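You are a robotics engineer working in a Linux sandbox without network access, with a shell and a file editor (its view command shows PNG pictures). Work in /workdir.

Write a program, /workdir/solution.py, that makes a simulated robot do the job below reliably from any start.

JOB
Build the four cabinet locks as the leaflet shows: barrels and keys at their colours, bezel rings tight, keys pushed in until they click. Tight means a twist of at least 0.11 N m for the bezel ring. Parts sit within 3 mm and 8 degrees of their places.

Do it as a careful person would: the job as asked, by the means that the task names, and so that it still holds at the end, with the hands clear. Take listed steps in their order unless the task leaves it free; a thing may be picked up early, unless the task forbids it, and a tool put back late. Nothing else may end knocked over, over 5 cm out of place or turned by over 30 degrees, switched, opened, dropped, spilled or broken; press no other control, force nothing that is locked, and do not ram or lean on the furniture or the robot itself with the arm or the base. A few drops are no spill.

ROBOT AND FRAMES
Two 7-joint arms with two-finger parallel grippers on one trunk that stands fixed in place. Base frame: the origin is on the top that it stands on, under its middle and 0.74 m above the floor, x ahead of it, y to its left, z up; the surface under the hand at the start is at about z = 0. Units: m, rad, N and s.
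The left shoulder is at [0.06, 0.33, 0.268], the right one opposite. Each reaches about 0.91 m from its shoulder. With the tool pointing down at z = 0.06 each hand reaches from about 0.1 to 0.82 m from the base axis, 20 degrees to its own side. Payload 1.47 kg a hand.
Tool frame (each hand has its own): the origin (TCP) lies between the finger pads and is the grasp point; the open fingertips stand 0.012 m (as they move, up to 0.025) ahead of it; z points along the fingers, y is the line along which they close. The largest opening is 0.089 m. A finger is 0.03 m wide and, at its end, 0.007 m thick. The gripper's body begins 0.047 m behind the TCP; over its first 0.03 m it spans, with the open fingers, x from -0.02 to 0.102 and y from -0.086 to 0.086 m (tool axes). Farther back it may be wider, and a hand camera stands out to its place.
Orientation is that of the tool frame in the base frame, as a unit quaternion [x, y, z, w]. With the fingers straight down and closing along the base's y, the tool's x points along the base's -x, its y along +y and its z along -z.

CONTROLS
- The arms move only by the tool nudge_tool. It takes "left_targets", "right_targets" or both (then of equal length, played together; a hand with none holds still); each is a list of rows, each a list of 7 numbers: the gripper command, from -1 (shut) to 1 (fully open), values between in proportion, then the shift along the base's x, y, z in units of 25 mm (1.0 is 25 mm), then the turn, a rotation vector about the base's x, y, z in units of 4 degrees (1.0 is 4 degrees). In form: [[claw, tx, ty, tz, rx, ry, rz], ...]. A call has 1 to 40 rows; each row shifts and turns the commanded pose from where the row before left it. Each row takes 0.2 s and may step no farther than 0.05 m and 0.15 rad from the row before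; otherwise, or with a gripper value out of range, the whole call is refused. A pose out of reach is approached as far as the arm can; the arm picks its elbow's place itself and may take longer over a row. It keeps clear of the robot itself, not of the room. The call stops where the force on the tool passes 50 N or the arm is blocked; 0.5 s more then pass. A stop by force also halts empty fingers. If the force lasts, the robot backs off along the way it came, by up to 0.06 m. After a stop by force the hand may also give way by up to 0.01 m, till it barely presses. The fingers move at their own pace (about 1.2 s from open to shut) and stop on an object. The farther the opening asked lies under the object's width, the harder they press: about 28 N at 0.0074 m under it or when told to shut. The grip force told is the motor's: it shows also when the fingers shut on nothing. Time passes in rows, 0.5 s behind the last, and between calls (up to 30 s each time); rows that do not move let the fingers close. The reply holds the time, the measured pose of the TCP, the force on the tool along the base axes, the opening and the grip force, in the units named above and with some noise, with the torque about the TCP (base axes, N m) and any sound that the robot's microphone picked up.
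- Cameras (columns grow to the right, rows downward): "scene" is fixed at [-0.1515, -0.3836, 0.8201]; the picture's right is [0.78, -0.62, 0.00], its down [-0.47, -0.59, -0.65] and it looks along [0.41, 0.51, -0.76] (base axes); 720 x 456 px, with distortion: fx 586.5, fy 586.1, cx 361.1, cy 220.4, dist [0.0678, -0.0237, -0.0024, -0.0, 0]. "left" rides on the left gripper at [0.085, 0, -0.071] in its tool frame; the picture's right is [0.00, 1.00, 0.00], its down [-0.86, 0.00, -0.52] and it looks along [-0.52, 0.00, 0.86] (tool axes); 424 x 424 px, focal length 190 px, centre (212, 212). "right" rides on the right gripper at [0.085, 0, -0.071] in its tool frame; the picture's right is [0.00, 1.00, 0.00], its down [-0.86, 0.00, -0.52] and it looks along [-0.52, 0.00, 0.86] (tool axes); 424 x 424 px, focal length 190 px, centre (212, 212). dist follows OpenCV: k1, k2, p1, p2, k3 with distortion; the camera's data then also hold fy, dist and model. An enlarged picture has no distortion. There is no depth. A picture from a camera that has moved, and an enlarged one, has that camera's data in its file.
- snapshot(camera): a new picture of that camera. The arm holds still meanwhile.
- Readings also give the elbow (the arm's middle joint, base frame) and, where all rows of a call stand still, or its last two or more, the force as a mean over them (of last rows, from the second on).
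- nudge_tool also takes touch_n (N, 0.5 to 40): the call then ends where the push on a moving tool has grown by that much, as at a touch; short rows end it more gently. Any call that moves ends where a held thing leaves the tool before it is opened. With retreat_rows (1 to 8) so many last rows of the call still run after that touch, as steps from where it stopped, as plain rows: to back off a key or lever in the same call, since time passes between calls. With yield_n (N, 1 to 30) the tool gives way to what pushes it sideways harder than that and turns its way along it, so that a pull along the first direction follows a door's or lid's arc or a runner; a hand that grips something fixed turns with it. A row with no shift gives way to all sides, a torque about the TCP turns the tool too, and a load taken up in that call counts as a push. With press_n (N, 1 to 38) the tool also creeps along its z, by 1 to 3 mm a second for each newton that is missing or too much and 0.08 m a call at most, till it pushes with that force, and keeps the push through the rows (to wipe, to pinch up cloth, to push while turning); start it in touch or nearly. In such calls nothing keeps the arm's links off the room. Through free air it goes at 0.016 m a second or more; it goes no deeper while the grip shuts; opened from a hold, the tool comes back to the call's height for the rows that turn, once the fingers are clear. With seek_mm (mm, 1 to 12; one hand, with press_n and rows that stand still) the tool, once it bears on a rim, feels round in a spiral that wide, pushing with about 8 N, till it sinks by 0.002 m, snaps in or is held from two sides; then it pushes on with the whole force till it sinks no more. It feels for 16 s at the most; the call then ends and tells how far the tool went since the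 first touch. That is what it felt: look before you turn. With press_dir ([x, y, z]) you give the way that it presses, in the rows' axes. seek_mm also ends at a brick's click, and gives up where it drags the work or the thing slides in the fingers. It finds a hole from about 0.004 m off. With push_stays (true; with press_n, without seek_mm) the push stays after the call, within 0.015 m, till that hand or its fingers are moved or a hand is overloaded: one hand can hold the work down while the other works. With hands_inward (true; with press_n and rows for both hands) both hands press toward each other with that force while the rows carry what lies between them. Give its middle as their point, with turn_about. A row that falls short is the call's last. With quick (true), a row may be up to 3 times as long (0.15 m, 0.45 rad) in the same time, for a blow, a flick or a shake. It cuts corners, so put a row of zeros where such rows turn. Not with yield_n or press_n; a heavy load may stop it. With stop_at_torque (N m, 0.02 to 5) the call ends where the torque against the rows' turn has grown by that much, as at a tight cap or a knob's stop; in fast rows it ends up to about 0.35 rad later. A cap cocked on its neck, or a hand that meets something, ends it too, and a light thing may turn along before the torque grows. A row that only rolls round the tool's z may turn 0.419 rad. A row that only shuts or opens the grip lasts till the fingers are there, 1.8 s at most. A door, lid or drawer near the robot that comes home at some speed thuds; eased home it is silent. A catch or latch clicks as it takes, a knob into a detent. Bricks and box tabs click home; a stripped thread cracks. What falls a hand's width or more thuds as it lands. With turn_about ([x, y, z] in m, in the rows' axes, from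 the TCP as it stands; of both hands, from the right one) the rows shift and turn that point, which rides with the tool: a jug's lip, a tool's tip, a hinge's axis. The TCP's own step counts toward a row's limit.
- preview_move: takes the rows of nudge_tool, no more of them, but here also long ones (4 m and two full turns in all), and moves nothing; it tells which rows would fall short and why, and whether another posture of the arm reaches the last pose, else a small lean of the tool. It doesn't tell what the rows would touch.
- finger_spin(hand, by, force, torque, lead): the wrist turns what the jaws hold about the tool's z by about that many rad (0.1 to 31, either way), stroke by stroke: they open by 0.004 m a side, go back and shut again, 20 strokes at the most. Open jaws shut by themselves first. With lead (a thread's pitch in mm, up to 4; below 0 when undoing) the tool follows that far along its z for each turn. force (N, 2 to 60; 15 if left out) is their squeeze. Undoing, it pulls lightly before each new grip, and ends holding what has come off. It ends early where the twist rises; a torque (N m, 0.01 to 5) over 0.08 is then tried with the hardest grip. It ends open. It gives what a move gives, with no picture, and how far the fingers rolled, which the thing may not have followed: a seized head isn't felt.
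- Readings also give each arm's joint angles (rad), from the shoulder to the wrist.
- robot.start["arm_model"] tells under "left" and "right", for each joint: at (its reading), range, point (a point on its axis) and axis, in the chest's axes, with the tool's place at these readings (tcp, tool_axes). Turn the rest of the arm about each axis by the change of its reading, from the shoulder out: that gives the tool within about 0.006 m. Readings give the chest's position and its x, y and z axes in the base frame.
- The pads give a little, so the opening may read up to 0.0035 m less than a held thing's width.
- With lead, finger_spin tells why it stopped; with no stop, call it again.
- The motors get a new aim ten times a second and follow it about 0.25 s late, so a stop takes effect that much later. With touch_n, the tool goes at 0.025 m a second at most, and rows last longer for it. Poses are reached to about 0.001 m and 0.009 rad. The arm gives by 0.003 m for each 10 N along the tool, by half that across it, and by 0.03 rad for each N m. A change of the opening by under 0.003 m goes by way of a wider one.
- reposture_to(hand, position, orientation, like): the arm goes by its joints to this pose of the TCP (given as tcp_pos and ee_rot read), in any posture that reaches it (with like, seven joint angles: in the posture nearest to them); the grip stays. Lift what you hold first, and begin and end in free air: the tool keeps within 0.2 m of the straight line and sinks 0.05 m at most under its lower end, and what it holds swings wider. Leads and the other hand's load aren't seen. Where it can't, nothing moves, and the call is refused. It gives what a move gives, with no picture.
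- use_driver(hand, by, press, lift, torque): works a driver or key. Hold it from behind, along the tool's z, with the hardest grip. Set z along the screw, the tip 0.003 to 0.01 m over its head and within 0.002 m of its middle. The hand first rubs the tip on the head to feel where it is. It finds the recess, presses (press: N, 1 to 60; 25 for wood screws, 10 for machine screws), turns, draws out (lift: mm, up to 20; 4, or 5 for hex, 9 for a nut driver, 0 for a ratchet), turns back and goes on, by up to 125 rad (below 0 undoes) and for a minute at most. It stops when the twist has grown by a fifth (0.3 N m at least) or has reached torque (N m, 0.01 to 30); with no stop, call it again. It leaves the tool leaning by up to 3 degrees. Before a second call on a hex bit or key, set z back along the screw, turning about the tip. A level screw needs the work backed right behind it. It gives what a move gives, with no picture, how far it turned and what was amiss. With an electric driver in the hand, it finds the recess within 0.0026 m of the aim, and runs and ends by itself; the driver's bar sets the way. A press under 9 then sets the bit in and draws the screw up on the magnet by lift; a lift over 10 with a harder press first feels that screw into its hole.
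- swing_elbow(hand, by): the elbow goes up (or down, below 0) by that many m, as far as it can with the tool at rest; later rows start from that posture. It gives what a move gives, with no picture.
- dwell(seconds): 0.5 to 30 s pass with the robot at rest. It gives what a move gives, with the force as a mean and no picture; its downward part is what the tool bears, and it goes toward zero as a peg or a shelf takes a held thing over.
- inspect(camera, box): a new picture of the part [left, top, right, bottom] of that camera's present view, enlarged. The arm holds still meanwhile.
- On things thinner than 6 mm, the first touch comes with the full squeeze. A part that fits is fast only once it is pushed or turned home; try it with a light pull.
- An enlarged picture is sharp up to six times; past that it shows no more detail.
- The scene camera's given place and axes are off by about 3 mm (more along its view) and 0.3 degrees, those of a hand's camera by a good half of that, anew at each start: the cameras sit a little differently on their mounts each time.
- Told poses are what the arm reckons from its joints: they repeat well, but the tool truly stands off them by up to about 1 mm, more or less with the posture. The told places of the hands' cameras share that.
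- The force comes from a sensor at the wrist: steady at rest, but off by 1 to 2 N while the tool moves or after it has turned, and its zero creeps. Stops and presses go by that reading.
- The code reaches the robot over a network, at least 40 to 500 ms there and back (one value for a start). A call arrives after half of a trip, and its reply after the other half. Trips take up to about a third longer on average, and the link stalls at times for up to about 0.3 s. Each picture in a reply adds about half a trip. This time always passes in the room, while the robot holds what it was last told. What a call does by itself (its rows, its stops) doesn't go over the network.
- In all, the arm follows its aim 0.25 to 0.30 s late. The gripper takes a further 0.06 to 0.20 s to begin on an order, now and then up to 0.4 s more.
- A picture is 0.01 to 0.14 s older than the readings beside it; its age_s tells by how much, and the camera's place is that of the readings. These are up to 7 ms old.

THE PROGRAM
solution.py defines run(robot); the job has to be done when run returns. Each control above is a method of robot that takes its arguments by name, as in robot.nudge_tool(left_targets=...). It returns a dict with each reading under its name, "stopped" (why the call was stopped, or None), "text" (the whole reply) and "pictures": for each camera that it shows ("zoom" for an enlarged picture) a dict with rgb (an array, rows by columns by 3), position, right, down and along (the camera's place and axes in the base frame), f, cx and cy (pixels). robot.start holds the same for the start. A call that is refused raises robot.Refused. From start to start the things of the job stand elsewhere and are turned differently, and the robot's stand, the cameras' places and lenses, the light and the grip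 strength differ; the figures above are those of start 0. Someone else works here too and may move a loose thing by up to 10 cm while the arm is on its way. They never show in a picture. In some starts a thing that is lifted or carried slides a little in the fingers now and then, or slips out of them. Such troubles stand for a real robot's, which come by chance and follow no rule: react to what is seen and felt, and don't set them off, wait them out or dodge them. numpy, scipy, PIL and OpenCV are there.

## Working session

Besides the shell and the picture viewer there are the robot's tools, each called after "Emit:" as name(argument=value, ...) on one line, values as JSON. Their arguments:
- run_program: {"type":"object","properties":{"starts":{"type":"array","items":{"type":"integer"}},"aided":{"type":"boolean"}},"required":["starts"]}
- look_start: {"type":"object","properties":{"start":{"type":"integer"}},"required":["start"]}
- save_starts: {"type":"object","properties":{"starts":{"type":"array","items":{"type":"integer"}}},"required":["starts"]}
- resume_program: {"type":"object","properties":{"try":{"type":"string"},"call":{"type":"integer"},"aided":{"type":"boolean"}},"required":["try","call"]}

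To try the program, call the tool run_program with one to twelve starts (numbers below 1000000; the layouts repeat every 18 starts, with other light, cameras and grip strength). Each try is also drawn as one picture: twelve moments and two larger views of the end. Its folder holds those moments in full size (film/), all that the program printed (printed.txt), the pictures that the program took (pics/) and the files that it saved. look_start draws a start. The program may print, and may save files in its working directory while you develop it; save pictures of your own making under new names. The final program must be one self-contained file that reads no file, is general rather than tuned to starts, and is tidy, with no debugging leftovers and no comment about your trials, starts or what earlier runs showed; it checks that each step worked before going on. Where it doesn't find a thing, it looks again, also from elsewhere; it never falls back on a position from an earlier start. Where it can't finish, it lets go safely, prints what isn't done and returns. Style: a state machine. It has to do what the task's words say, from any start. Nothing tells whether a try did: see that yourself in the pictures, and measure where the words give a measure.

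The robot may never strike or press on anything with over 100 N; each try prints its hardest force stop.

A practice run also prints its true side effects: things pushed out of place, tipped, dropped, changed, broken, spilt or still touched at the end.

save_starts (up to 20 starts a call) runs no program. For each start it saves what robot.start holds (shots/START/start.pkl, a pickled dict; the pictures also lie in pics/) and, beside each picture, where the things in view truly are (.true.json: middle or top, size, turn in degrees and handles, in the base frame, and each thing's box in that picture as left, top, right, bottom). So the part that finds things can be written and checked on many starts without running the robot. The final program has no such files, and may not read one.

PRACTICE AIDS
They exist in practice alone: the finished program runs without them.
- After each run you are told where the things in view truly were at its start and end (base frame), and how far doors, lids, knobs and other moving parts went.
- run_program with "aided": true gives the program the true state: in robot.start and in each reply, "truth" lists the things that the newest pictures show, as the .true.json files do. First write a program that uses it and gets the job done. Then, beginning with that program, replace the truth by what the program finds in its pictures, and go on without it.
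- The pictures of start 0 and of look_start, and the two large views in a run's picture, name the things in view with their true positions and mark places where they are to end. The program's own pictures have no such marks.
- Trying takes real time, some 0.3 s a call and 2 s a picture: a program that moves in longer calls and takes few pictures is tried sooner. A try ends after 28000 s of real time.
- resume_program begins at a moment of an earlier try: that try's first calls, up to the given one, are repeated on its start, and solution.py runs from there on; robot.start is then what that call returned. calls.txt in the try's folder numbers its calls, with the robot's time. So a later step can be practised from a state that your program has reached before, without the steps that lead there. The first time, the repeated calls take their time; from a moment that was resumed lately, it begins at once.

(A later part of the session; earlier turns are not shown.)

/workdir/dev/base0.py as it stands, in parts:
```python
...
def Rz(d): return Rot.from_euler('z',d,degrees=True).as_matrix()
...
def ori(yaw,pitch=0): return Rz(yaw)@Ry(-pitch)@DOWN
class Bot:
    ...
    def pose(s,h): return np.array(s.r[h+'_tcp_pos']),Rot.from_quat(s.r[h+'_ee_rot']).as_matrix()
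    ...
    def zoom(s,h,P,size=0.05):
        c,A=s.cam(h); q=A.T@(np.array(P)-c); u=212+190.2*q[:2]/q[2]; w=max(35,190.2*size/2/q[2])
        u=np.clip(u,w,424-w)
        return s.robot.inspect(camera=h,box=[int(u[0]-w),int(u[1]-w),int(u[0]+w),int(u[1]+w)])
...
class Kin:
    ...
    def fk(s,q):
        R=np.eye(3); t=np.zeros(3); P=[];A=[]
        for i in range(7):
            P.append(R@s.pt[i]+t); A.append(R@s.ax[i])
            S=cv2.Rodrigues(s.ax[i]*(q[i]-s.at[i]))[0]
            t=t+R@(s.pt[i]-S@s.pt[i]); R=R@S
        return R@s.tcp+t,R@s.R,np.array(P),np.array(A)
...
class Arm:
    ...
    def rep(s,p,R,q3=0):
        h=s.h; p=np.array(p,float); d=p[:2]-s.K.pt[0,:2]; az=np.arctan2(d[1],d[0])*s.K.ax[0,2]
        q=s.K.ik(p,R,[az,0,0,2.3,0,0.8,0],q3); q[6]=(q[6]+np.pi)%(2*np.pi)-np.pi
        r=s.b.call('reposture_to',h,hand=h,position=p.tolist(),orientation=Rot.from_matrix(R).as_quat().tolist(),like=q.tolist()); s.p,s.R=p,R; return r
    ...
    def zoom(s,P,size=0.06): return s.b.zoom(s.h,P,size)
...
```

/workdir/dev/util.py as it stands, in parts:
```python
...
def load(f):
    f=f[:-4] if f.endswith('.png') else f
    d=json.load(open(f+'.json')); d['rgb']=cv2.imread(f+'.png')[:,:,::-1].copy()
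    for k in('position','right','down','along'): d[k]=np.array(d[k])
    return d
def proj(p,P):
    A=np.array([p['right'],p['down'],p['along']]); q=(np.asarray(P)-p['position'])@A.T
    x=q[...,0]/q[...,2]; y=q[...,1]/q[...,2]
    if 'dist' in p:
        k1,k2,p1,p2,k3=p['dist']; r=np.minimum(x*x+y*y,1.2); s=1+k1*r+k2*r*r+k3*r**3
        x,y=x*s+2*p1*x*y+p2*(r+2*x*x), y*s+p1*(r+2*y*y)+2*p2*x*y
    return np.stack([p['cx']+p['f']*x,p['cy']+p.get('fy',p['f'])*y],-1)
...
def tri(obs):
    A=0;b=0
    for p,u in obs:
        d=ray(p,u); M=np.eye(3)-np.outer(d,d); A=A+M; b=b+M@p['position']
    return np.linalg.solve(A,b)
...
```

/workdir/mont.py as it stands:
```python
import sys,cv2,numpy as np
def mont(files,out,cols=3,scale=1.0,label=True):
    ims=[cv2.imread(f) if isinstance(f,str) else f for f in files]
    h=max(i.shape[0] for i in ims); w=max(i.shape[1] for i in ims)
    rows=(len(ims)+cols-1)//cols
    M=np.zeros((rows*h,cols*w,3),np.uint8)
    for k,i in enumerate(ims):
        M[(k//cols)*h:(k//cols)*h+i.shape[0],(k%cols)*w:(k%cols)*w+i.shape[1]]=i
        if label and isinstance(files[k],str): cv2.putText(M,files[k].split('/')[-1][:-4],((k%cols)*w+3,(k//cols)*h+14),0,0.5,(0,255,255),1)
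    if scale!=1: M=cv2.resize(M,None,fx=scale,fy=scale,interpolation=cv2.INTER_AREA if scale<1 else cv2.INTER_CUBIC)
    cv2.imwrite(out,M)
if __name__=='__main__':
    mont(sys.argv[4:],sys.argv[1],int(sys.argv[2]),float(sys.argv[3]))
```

View /workdir/pics/a.png

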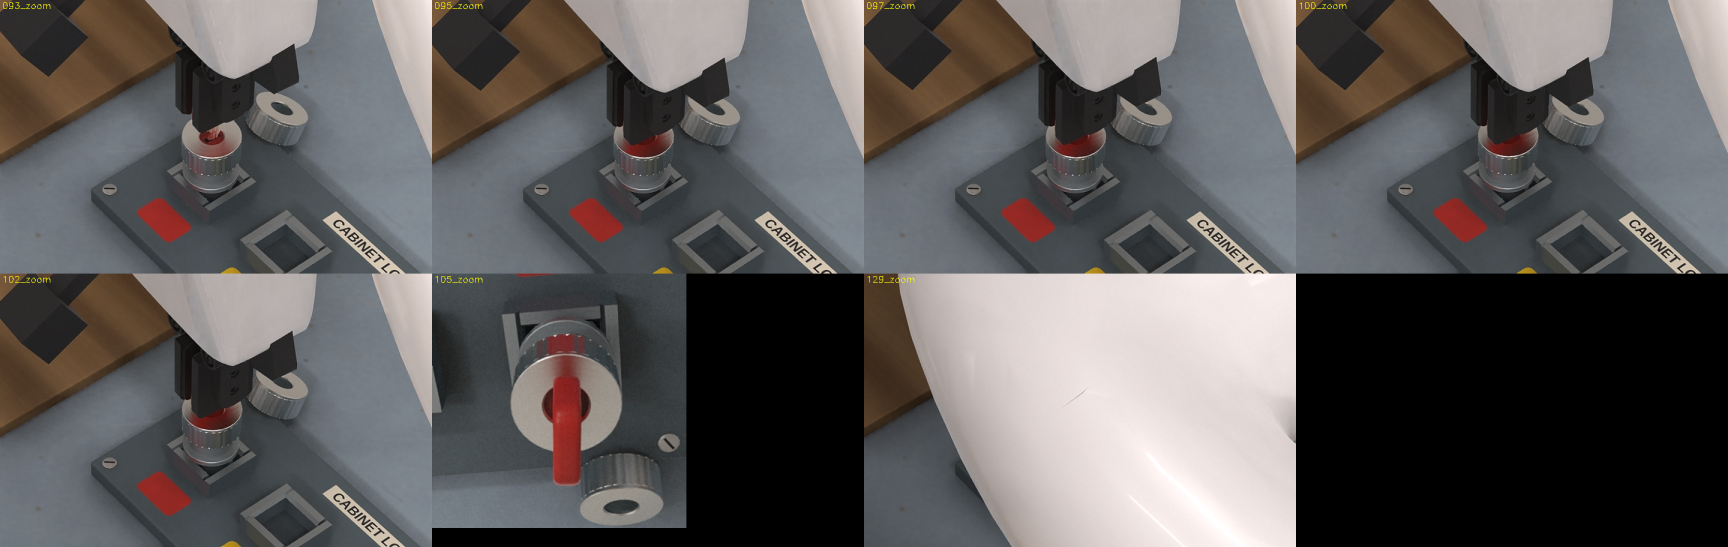

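```bash
cd /workdir
cat > /tmp/a.py <<'E'
import sys; sys.path[:0]=['/workdir/dev','/workdir']
from util import *; from mont import mont; from base0 import Kin
def balls(K,q):
    t,R,P,A=K.fk(q); z=R[:,2]
    up=(P[2]-P[1])/np.linalg.norm(P[2]-P[1]); fo=A[4]*np.sign(A[4]@(P[4]-P[3]))
    B=[(P[0]*[1,1,s],.048) for s in(.2,.45,.7,1)]+[(P[1]-A[1]*.06,.05),(P[1]-A[1]*.06+up*.07,.045)]+[(P[1]+up*s,.048) for s in(.13,.19,.25)]
    B+=[(P[3],.05),(P[3]+A[3]*.05,.045),(P[4]-fo*.3+A[3]*.04,.042)]+[(P[4]-fo*s,.042) for s in(.26,.2,.14)]+[(P[4]-fo*s+A[5]*.05,.035) for s in(.08,0)]+[(P[4],.04)]+[(t-z*s,.04) for s in(.27,.22,.17)]
    return B
ims=[]
for i in (13,14,4,8):
    d=pickle.load(open(f'shots/{i}/start.pkl','rb')); p=load(f'shots/{i}/pics/000_scene'); im=p['rgb'][:,:,::-1].copy()
    B=sum([balls(Kin(d,h),d[h+'_joint angles']) for h in('left','right')],[])
    B+=[(np.array([0,0,z]),.02) for z in np.arange(0.1,.8,.1)]
    for c,r in B:
        u=proj(p,c); cv2.circle(im,(int(u[0]),int(u[1])),int(p['f']*r/max(.05,(c-p['position'])@p['along'])),(0,0,255),1)
    ims.append(im)
mont(ims,'pics/a.png',2)
S=lambda i: load(f'shots/{i}/pics/000_scene')
print(tri([(S(0),(303,302)),(S(7),(1000-720,360)),(S(4),(395,1246-912))]),tri([(S(0),(325,322)),(S(7),(1036-720,360)),(S(4),(423,1236-912))]),tri([(S(0),(268,342)),(S(7),(1013-720,414)),(S(4),(435,1275-912))]))
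E
python3 /tmp/a.py
```

```text
[0.0697 0.0214 0.1171] [ 0.0714 -0.0263  0.1123] [-0.0007 -0.0011  0.1155]
```

View /workdir/pics/a.png

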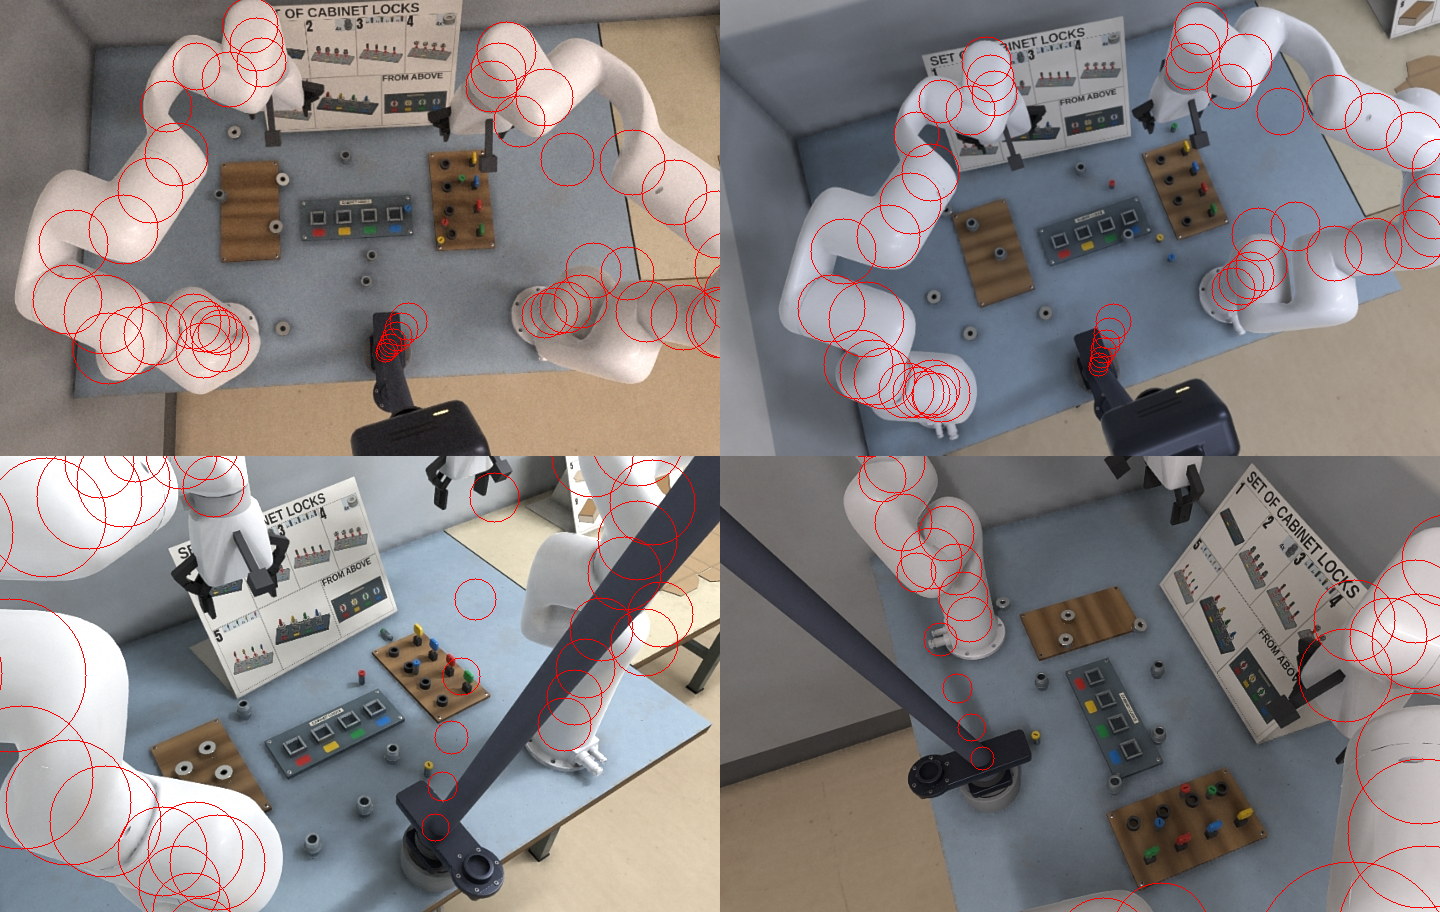

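```bash
cd /workdir; cat dev/base0.py - > solution.py <<'E'
import time
def run(robot):
    t0=time.time()
    Bot.show=lambda *a: None
    b=Bot(robot); A={h:Arm(b,h) for h in('left','right')}; truth=robot.start['truth']; log=[]
    g=[t for t in truth if t['name']=='green key'][0]['centre']; C=np.array([g[0]+0.051,g[1]+0.2645,0.02])
    def look(h,P,yaw,pitch,elev,dist,size,tag):
        R=ori(yaw,pitch); v=Rz(yaw)@[-np.cos(np.radians(elev)),0,np.sin(np.radians(elev))]
        try:
            r=A[h].rep(np.array(P)+v*dist-R@[0.085,0,-0.071],R)
        except robot.Refused as e: print(tag,str(e)[:90]); return
        if r['stopped']: print(tag,r['stopped'])
        log.append((tag,h,b.pose(h),b.zoom(h,P,size)['pictures']['zoom']))
    def park(h): A[h].rep([0.33,0.36 if h=='left' else -0.5,0.3],ori(150 if h=='left' else -150))
    park('left')
    for h,s in (('right',-1),('left',1)):
        for x,y in ((0.44,0.29*s),(0.2,0.25*s),(0.16 if s<0 else 0.44,0)):
            look(h,[x,y,0],s*(60 if (x<0.3 and y) else 120),-20,90,0.40,0.32,'survey')
        for yaw in ((20,110,200) if (s<0)==(C[1]<-0.02) else ()): look(h,C,s*yaw,0,70,0.24,0.25,'plate')
        hs=0
        for t in truth:
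            P=np.array(t['centre'])
            if (P[1]>0.1 and P[0]>0.27 or P[1]>0.3)!=(s>0) or P[0]<0.14 or np.hypot(P[0]-.06,abs(P[1])-.33)<0.22: continue
            odd=t['tilt']>5; hou='housing' in t['name']
            if not(odd or hou or np.random.rand()<0.2): continue
            az=np.degrees(np.arctan2(P[1]-0.33*s,P[0]-0.06))
            for yaw in ((az+s*60,az+s*140) if odd or hou else (az+s*90,)):
                look(h,P,yaw,0,62,0.185,0.075,t['name'])
        if s<0: park(h)
    pickle.dump((truth,log,robot.start),open('log.pkl','wb')); print('wall',t0%10000,time.time()-t0,len(log))
E
```

```text
(no output)
```

Emit:
run_program(starts=[18,20,22,25,27,30], aided=true)

```text
start 18: the program crashed; ended at 0 s after 0 calls; force stops 0; side effects: none; picture: runs/009_start18/film.png
truly, at the start (base frame, m): lock housing middle [0.098, 0.161, 0.018], turned 153.0 degrees; red barrel middle [0.432, -0.04, 0.017], turned 6.0 degrees; lock housing middle [0.128, 0.055, 0.018], turned -35.0 degrees; yellow barrel middle [0.267, -0.17, 0.025], turned -22.0 degrees; lock housing middle [0.302, 0.39, 0.018], turned 40.0 degrees; green barrel middle [0.475, 0.038, 0.017], turned -180.0 degrees; lock housing middle [0.466, 0.094, 0.018], turned 85.0 degrees; blue barrel middle [0.311, -0.059, 0.027], turned 39.0 degrees; bezel ring middle [0.216, 0.306, 0.015], turned -115.0 degrees; red key middle [0.299, -0.216, 0.033], turned -90.0 degrees; bezel ring middle [0.329, 0.27, 0.015], turned 171.0 degrees; yellow key middle [0.407, -0.216, 0.033], turned -90.0 degrees; bezel ring middle [0.352, 0.147, 0.012], turned -161.0 degrees; bezel ring middle [0.396, 0.301, 0.015], turned 33.0 degrees; blue key middle [0.353, -0.216, 0.033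], turned -90.0 degrees; cabinet lock leaflet middle [0.61, 0.068, 0.133], turned -93.0 degrees
truly, at the end (base frame, m): lock housing middle [0.098, 0.161, 0.018], turned 153.0 degrees; red barrel middle [0.432, -0.04, 0.017], turned 6.0 degrees; lock housing middle [0.128, 0.055, 0.018], turned -35.0 degrees; yellow barrel middle [0.267, -0.17, 0.025], turned -22.0 degrees; lock housing middle [0.302, 0.39, 0.018], turned 40.0 degrees; green barrel middle [0.475, 0.038, 0.017], turned -180.0 degrees; lock housing middle [0.466, 0.094, 0.018], turned 85.0 degrees; blue barrel middle [0.311, -0.059, 0.027], turned 39.0 degrees; bezel ring middle [0.216, 0.306, 0.015], turned -115.0 degrees; red key middle [0.299, -0.216, 0.033], turned -90.0 degrees; bezel ring middle [0.329, 0.27, 0.015], turned 171.0 degrees; yellow key middle [0.407, -0.216, 0.033], turned -90.0 degrees; bezel ring middle [0.352, 0.147, 0.012], turned -161.0 degrees; bezel ring middle [0.396, 0.301, 0.015], turned 33.0 degrees; blue key middle [0.353, -0.216, 0.033], turned -90.0 degrees; cabinet lock leaflet middle [0.61, 0.068, 0.133], turned -93.0 degrees
Traceback (most recent call last):
  File "solution.py", line 101, in run
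    g=[t for t in truth if t['name']=='green key'][0]['centre']; C=np.array([g[0]+0.051,g[1]+0.2645,0.02])
      ~~~~~~~~~~~~~~~~~~~~~~~~~~~~~~~~~~~~~~~~~~~~^^^
IndexError: list index out of range

start 20: the program ran to its end; ended at 48 s after 32 calls; force stops 0; side effects: none; picture: runs/009_start20/film.png
truly, at the start (base frame, m): lock housing middle [0.357, 0.109, 0.018], turned -5.0 degrees; red barrel middle [0.336, -0.085, 0.017], turned 74.0 degrees; lock housing middle [0.153, 0.163, 0.018], turned 21.0 degrees; yellow barrel middle [0.21, -0.124, 0.025], turned 106.0 degrees; lock housing middle [0.328, 0.002, 0.013], turned 90.0 degrees; green barrel middle [0.384, -0.078, 0.017], turned -57.0 degrees; lock housing middle [0.127, -0.01, 0.018], turned 48.0 degrees; blue barrel middle [0.249, -0.157, 0.025], turned -90.0 degrees; bezel ring middle [0.065, 0.134, 0.007], turned 144.0 degrees; red key middle [0.249, -0.216, 0.033], turned -90.0 degrees; bezel ring middle [0.329, 0.248, 0.015], turned -40.0 degrees; yellow key middle [0.357, -0.216, 0.033], turned -90.0 degrees; bezel ring middle [0.272, 0.384, 0.007], turned 122.0 degrees; green key middle [0.195, -0.216, 0.033], turned -90.0 degrees; bezel ring middle [0.388, 0.306, 0.015], turned 160.0 degrees; blue key middle [0.303, -0.216, 0.033], turned -90.0 degrees
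truly, at the end (base frame, m): lock housing middle [0.357, 0.109, 0.018], turned -5.0 degrees; red barrel middle [0.336, -0.085, 0.017], turned 74.0 degrees; lock housing middle [0.153, 0.163, 0.018], turned 21.0 degrees; yellow barrel middle [0.21, -0.124, 0.025], turned 106.0 degrees; lock housing middle [0.328, 0.002, 0.013], turned 90.0 degrees; green barrel middle [0.384, -0.078, 0.017], turned -57.0 degrees; lock housing middle [0.127, -0.01, 0.018], turned 48.0 degrees; blue barrel middle [0.249, -0.157, 0.025], turned -90.0 degrees; bezel ring middle [0.065, 0.134, 0.007], turned 144.0 degrees; red key middle [0.249, -0.216, 0.033], turned -90.0 degrees; bezel ring middle [0.329, 0.248, 0.015], turned -40.0 degrees; yellow key middle [0.357, -0.216, 0.033], turned -90.0 degrees; bezel ring middle [0.272, 0.384, 0.007], turned 122.0 degrees; green key middle [0.195, -0.216, 0.033], turned -90.0 degrees; bezel ring middle [0.388, 0.306, 0.015], turned 160.0 degrees; blue key middle [0.303, -0.216, 0.033], turned -90.0 degrees
wall 9055.517289161682 60.72464323043823 15

start 22: the program ran to its end; ended at 67 s after 40 calls; force stops 0; side effects: none; picture: runs/009_start22/film.png
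truly, at the start (base frame, m): lock housing middle [0.189, -0.053, 0.018], turned -32.0 degrees; red barrel middle [0.376, -0.108, 0.017], turned -1.0 degrees; lock housing middle [0.423, 0.122, 0.018], turned 125.0 degrees; yellow barrel middle [0.129, -0.086, 0.017], turned -110.0 degrees; lock housing middle [0.113, 0.147, 0.018], turned 145.0 degrees; green barrel middle [0.467, -0.23, 0.007], turned -74.0 degrees; lock housing middle [0.126, 0.045, 0.018], turned -96.0 degrees; blue barrel middle [0.336, -0.211, 0.025], turned 47.0 degrees; bezel ring middle [0.202, 0.212, 0.011], turned 93.0 degrees; red key middle [0.299, -0.266, 0.033], turned -90.0 degrees; bezel ring middle [0.309, 0.21, 0.015], turned -39.0 degrees; yellow key middle [0.407, -0.266, 0.033], turned -90.0 degrees; bezel ring middle [0.353, 0.263, 0.015], turned -90.0 degrees; green key middle [0.245, -0.266, 0.033], turned -90.0 degrees; bezel ring middle [0.373, 0.214, 0.015], turned 36.0 degrees; blue key middle [0.353, -0.266, 0.033], turned -90.0 degrees
truly, at the end (base frame, m): lock housing middle [0.189, -0.053, 0.018], turned -32.0 degrees; red barrel middle [0.376, -0.108, 0.017], turned -1.0 degrees; lock housing middle [0.423, 0.122, 0.018], turned 125.0 degrees; yellow barrel middle [0.129, -0.086, 0.017], turned -110.0 degrees; lock housing middle [0.113, 0.147, 0.018], turned 145.0 degrees; green barrel middle [0.467, -0.23, 0.007], turned -74.0 degrees; lock housing middle [0.126, 0.045, 0.018], turned -96.0 degrees; blue barrel middle [0.336, -0.211, 0.025], turned 47.0 degrees; bezel ring middle [0.202, 0.212, 0.011], turned 93.0 degrees; red key middle [0.299, -0.266, 0.033], turned -90.0 degrees; bezel ring middle [0.309, 0.21, 0.015], turned -39.0 degrees; yellow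 key middle [0.407, -0.266, 0.033], turned -90.0 degrees; bezel ring middle [0.353, 0.263, 0.015], turned -90.0 degrees; green key middle [0.245, -0.266, 0.033], turned -90.0 degrees; bezel ring middle [0.373, 0.214, 0.015], turned 36.0 degrees; blue key middle [0.353, -0.266, 0.033], turned -90.0 degrees
wall 9050.409346103668 78.07112193107605 19

start 25: the program ran to its end; ended at 55 s after 38 calls; force stops 0; side effects: none; picture: runs/009_start25/film.png
truly, at the start (base frame, m): lock housing middle [0.449, -0.049, 0.018], turned -100.0 degrees; red barrel middle [0.32, -0.223, 0.027], turned -153.0 degrees; lock housing middle [0.076, -0.071, 0.018], turned -90.0 degrees; yellow barrel middle [0.245, -0.33, 0.025], turned -150.0 degrees; lock housing middle [0.485, 0.169, 0.018], turned -128.0 degrees; green barrel middle [0.456, -0.311, 0.017], turned -171.0 degrees; lock housing middle [0.296, -0.102, 0.028], turned 51.0 degrees; blue barrel middle [0.368, -0.202, 0.017], turned 80.0 degrees; red key middle [0.299, -0.366, 0.033], turned -90.0 degrees; bezel ring middle [0.269, 0.166, 0.015], turned 97.0 degrees; yellow key middle [0.407, -0.366, 0.033], turned -90.0 degrees; bezel ring middle [0.38, -0.003, 0.007], turned 89.0 degrees; green key middle [0.245, -0.366, 0.033], turned -90.0 degrees; bezel ring middle [0.45, 0.015, 0.007], turned 101.0 degrees; blue key middle [0.353, -0.366, 0.033], turned -90.0 degrees; cabinet lock leaflet middle [0.593, -0.116, 0.133], turned -93.0 degrees
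truly, at the end (base frame, m): lock housing middle [0.449, -0.049, 0.018], turned -100.0 degrees; red barrel middle [0.32, -0.223, 0.027], turned -153.0 degrees; lock housing middle [0.076, -0.071, 0.018], turned -90.0 degrees; yellow barrel middle [0.245, -0.33, 0.025], turned -150.0 degrees; lock housing middle [0.485, 0.169, 0.018], turned -128.0 degrees; green barrel middle [0.456, -0.311, 0.017], turned -171.0 degrees; lock housing middle [0.296, -0.102, 0.028], turned 51.0 degrees; blue barrel middle [0.368, -0.202, 0.017], turned 80.0 degrees; red key middle [0.299, -0.366, 0.033], turned -90.0 degrees; bezel ring middle [0.269, 0.166, 0.015], turned 97.0 degrees; yellow key middle [0.407, -0.366, 0.033], turned -90.0 degrees; bezel ring middle [0.38, -0.003, 0.007], turned 89.0 degrees; green key middle [0.245, -0.366, 0.033], turned -90.0 degrees; bezel ring middle [0.45, 0.015, 0.007], turned 101.0 degrees; blue key middle [0.353, -0.366, 0.033], turned -90.0 degrees; cabinet lock leaflet middle [0.618, -0.125, 0.133], turned -97.0 degrees
wall 9028.147701263428 75.13252139091492 18

start 27: the program ran to its end; ended at 55 s after 36 calls; force stops 0; side effects: none; picture: runs/009_start27/film.png
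truly, at the start (base frame, m): lock housing middle [0.538, 0.144, 0.018], turned 154.0 degrees; red barrel middle [0.353, -0.257, 0.025], turned -90.0 degrees; lock housing middle [0.263, 0.09, 0.015], turned -136.0 degrees; yellow barrel middle [0.19, -0.09, 0.017], turned -21.0 degrees; lock housing middle [0.206, 0.053, 0.018], turned 175.0 degrees; green barrel middle [0.368, -0.202, 0.017], turned -179.0 degrees; lock housing middle [0.148, 0.044, 0.018], turned 150.0 degrees; blue barrel middle [0.196, -0.124, 0.017], turned -102.0 degrees; bezel ring middle [0.157, 0.225, 0.007], turned 50.0 degrees; red key middle [0.299, -0.316, 0.033], turned -90.0 degrees; bezel ring middle [0.264, 0.315, 0.007], turned -24.0 degrees; yellow key middle [0.407, -0.316, 0.033], turned -90.0 degrees; bezel ring middle [0.274, 0.191, 0.015], turned -140.0 degrees; green key middle [0.245, -0.316, 0.033], turned -90.0 degrees; bezel ring middle [0.339, 0.301, 0.007], turned 94.0 degrees; blue key middle [0.353, -0.316, 0.033], turned -90.0 degrees
truly, at the end (base frame, m): lock housing middle [0.538, 0.144, 0.018], turned 154.0 degrees; red barrel middle [0.353, -0.257, 0.025], turned -90.0 degrees; lock housing middle [0.263, 0.09, 0.015], turned -136.0 degrees; yellow barrel middle [0.19, -0.09, 0.017], turned -21.0 degrees; lock housing middle [0.206, 0.053, 0.018], turned 175.0 degrees; green barrel middle [0.368, -0.202, 0.017], turned -179.0 degrees; lock housing middle [0.148, 0.044, 0.018], turned 150.0 degrees; blue barrel middle [0.196, -0.124, 0.017], turned -102.0 degrees; bezel ring middle [0.157, 0.225, 0.007], turned 50.0 degrees; red key middle [0.299, -0.316, 0.033], turned -90.0 degrees; bezel ring middle [0.264, 0.315, 0.007], turned -24.0 degrees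; yellow key middle [0.407, -0.316, 0.033], turned -90.0 degrees; bezel ring middle [0.274, 0.191, 0.015], turned -140.0 degrees; green key middle [0.245, -0.316, 0.033], turned -90.0 degrees; bezel ring middle [0.339, 0.301, 0.007], turned 94.0 degrees; blue key middle [0.353, -0.316, 0.033], turned -90.0 degrees
wall 9028.181133270264 70.91893815994263 17

start 30: the program ran to its end; ended at 50 s after 36 calls; force stops 0; side effects: none; picture: runs/009_start30/film.png
truly, at the start (base frame, m): lock housing middle [0.354, 0.036, 0.018], turned 55.0 degrees; red barrel middle [0.336, -0.213, 0.025], turned -134.0 degrees; lock housing middle [0.078, 0.015, 0.018], turned 111.0 degrees; yellow barrel middle [0.219, -0.121, 0.017], turned 106.0 degrees; lock housing middle [0.077, 0.217, 0.018], turned -147.0 degrees; green barrel middle [0.373, -0.202, 0.025], turned -14.0 degrees; lock housing middle [0.153, -0.034, 0.018], turned -42.0 degrees; blue barrel middle [0.318, -0.152, 0.007], turned 0.0 degrees; bezel ring middle [0.14, 0.1, 0.007], turned -26.0 degrees; red key middle [0.299, -0.266, 0.033], turned -90.0 degrees; bezel ring middle [0.395, 0.246, 0.015], turned 116.0 degrees; yellow key middle [0.407, -0.266, 0.033], turned -90.0 degrees; bezel ring middle [0.422, 0.103, 0.007], turned 134.0 degrees; green key middle [0.245, -0.266, 0.033], turned -90.0 degrees; bezel ring middle [0.416, 0.186, 0.015], turned 14.0 degrees; blue key middle [0.353, -0.266, 0.033], turned -90.0 degrees
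truly, at the end (base frame, m): lock housing middle [0.354, 0.036, 0.018], turned 55.0 degrees; red barrel middle [0.336, -0.213, 0.025], turned -134.0 degrees; lock housing middle [0.078, 0.015, 0.018], turned 111.0 degrees; yellow barrel middle [0.219, -0.121, 0.017], turned 106.0 degrees; lock housing middle [0.077, 0.217, 0.018], turned -147.0 degrees; green barrel middle [0.373, -0.202, 0.025], turned -14.0 degrees; lock housing middle [0.153, -0.034, 0.018], turned -42.0 degrees; blue barrel middle [0.318, -0.152, 0.007], turned 0.0 degrees; bezel ring middle [0.14, 0.1, 0.007], turned -26.0 degrees; red key middle [0.299, -0.266, 0.033], turned -90.0 degrees; bezel ring middle [0.395, 0.246, 0.015], turned 116.0 degrees; yellow key middle [0.407, -0.266, 0.033], turned -90.0 degrees; bezel ring middle [0.422, 0.103, 0.007], turned 134.0 degrees; green key middle [0.245, -0.266, 0.033], turned -90.0 degrees; bezel ring middle [0.416, 0.186, 0.015], turned 14.0 degrees; blue key middle [0.353, -0.266, 0.033], turned -90.0 degrees
wall 9025.49139714241 66.38001990318298 17
```

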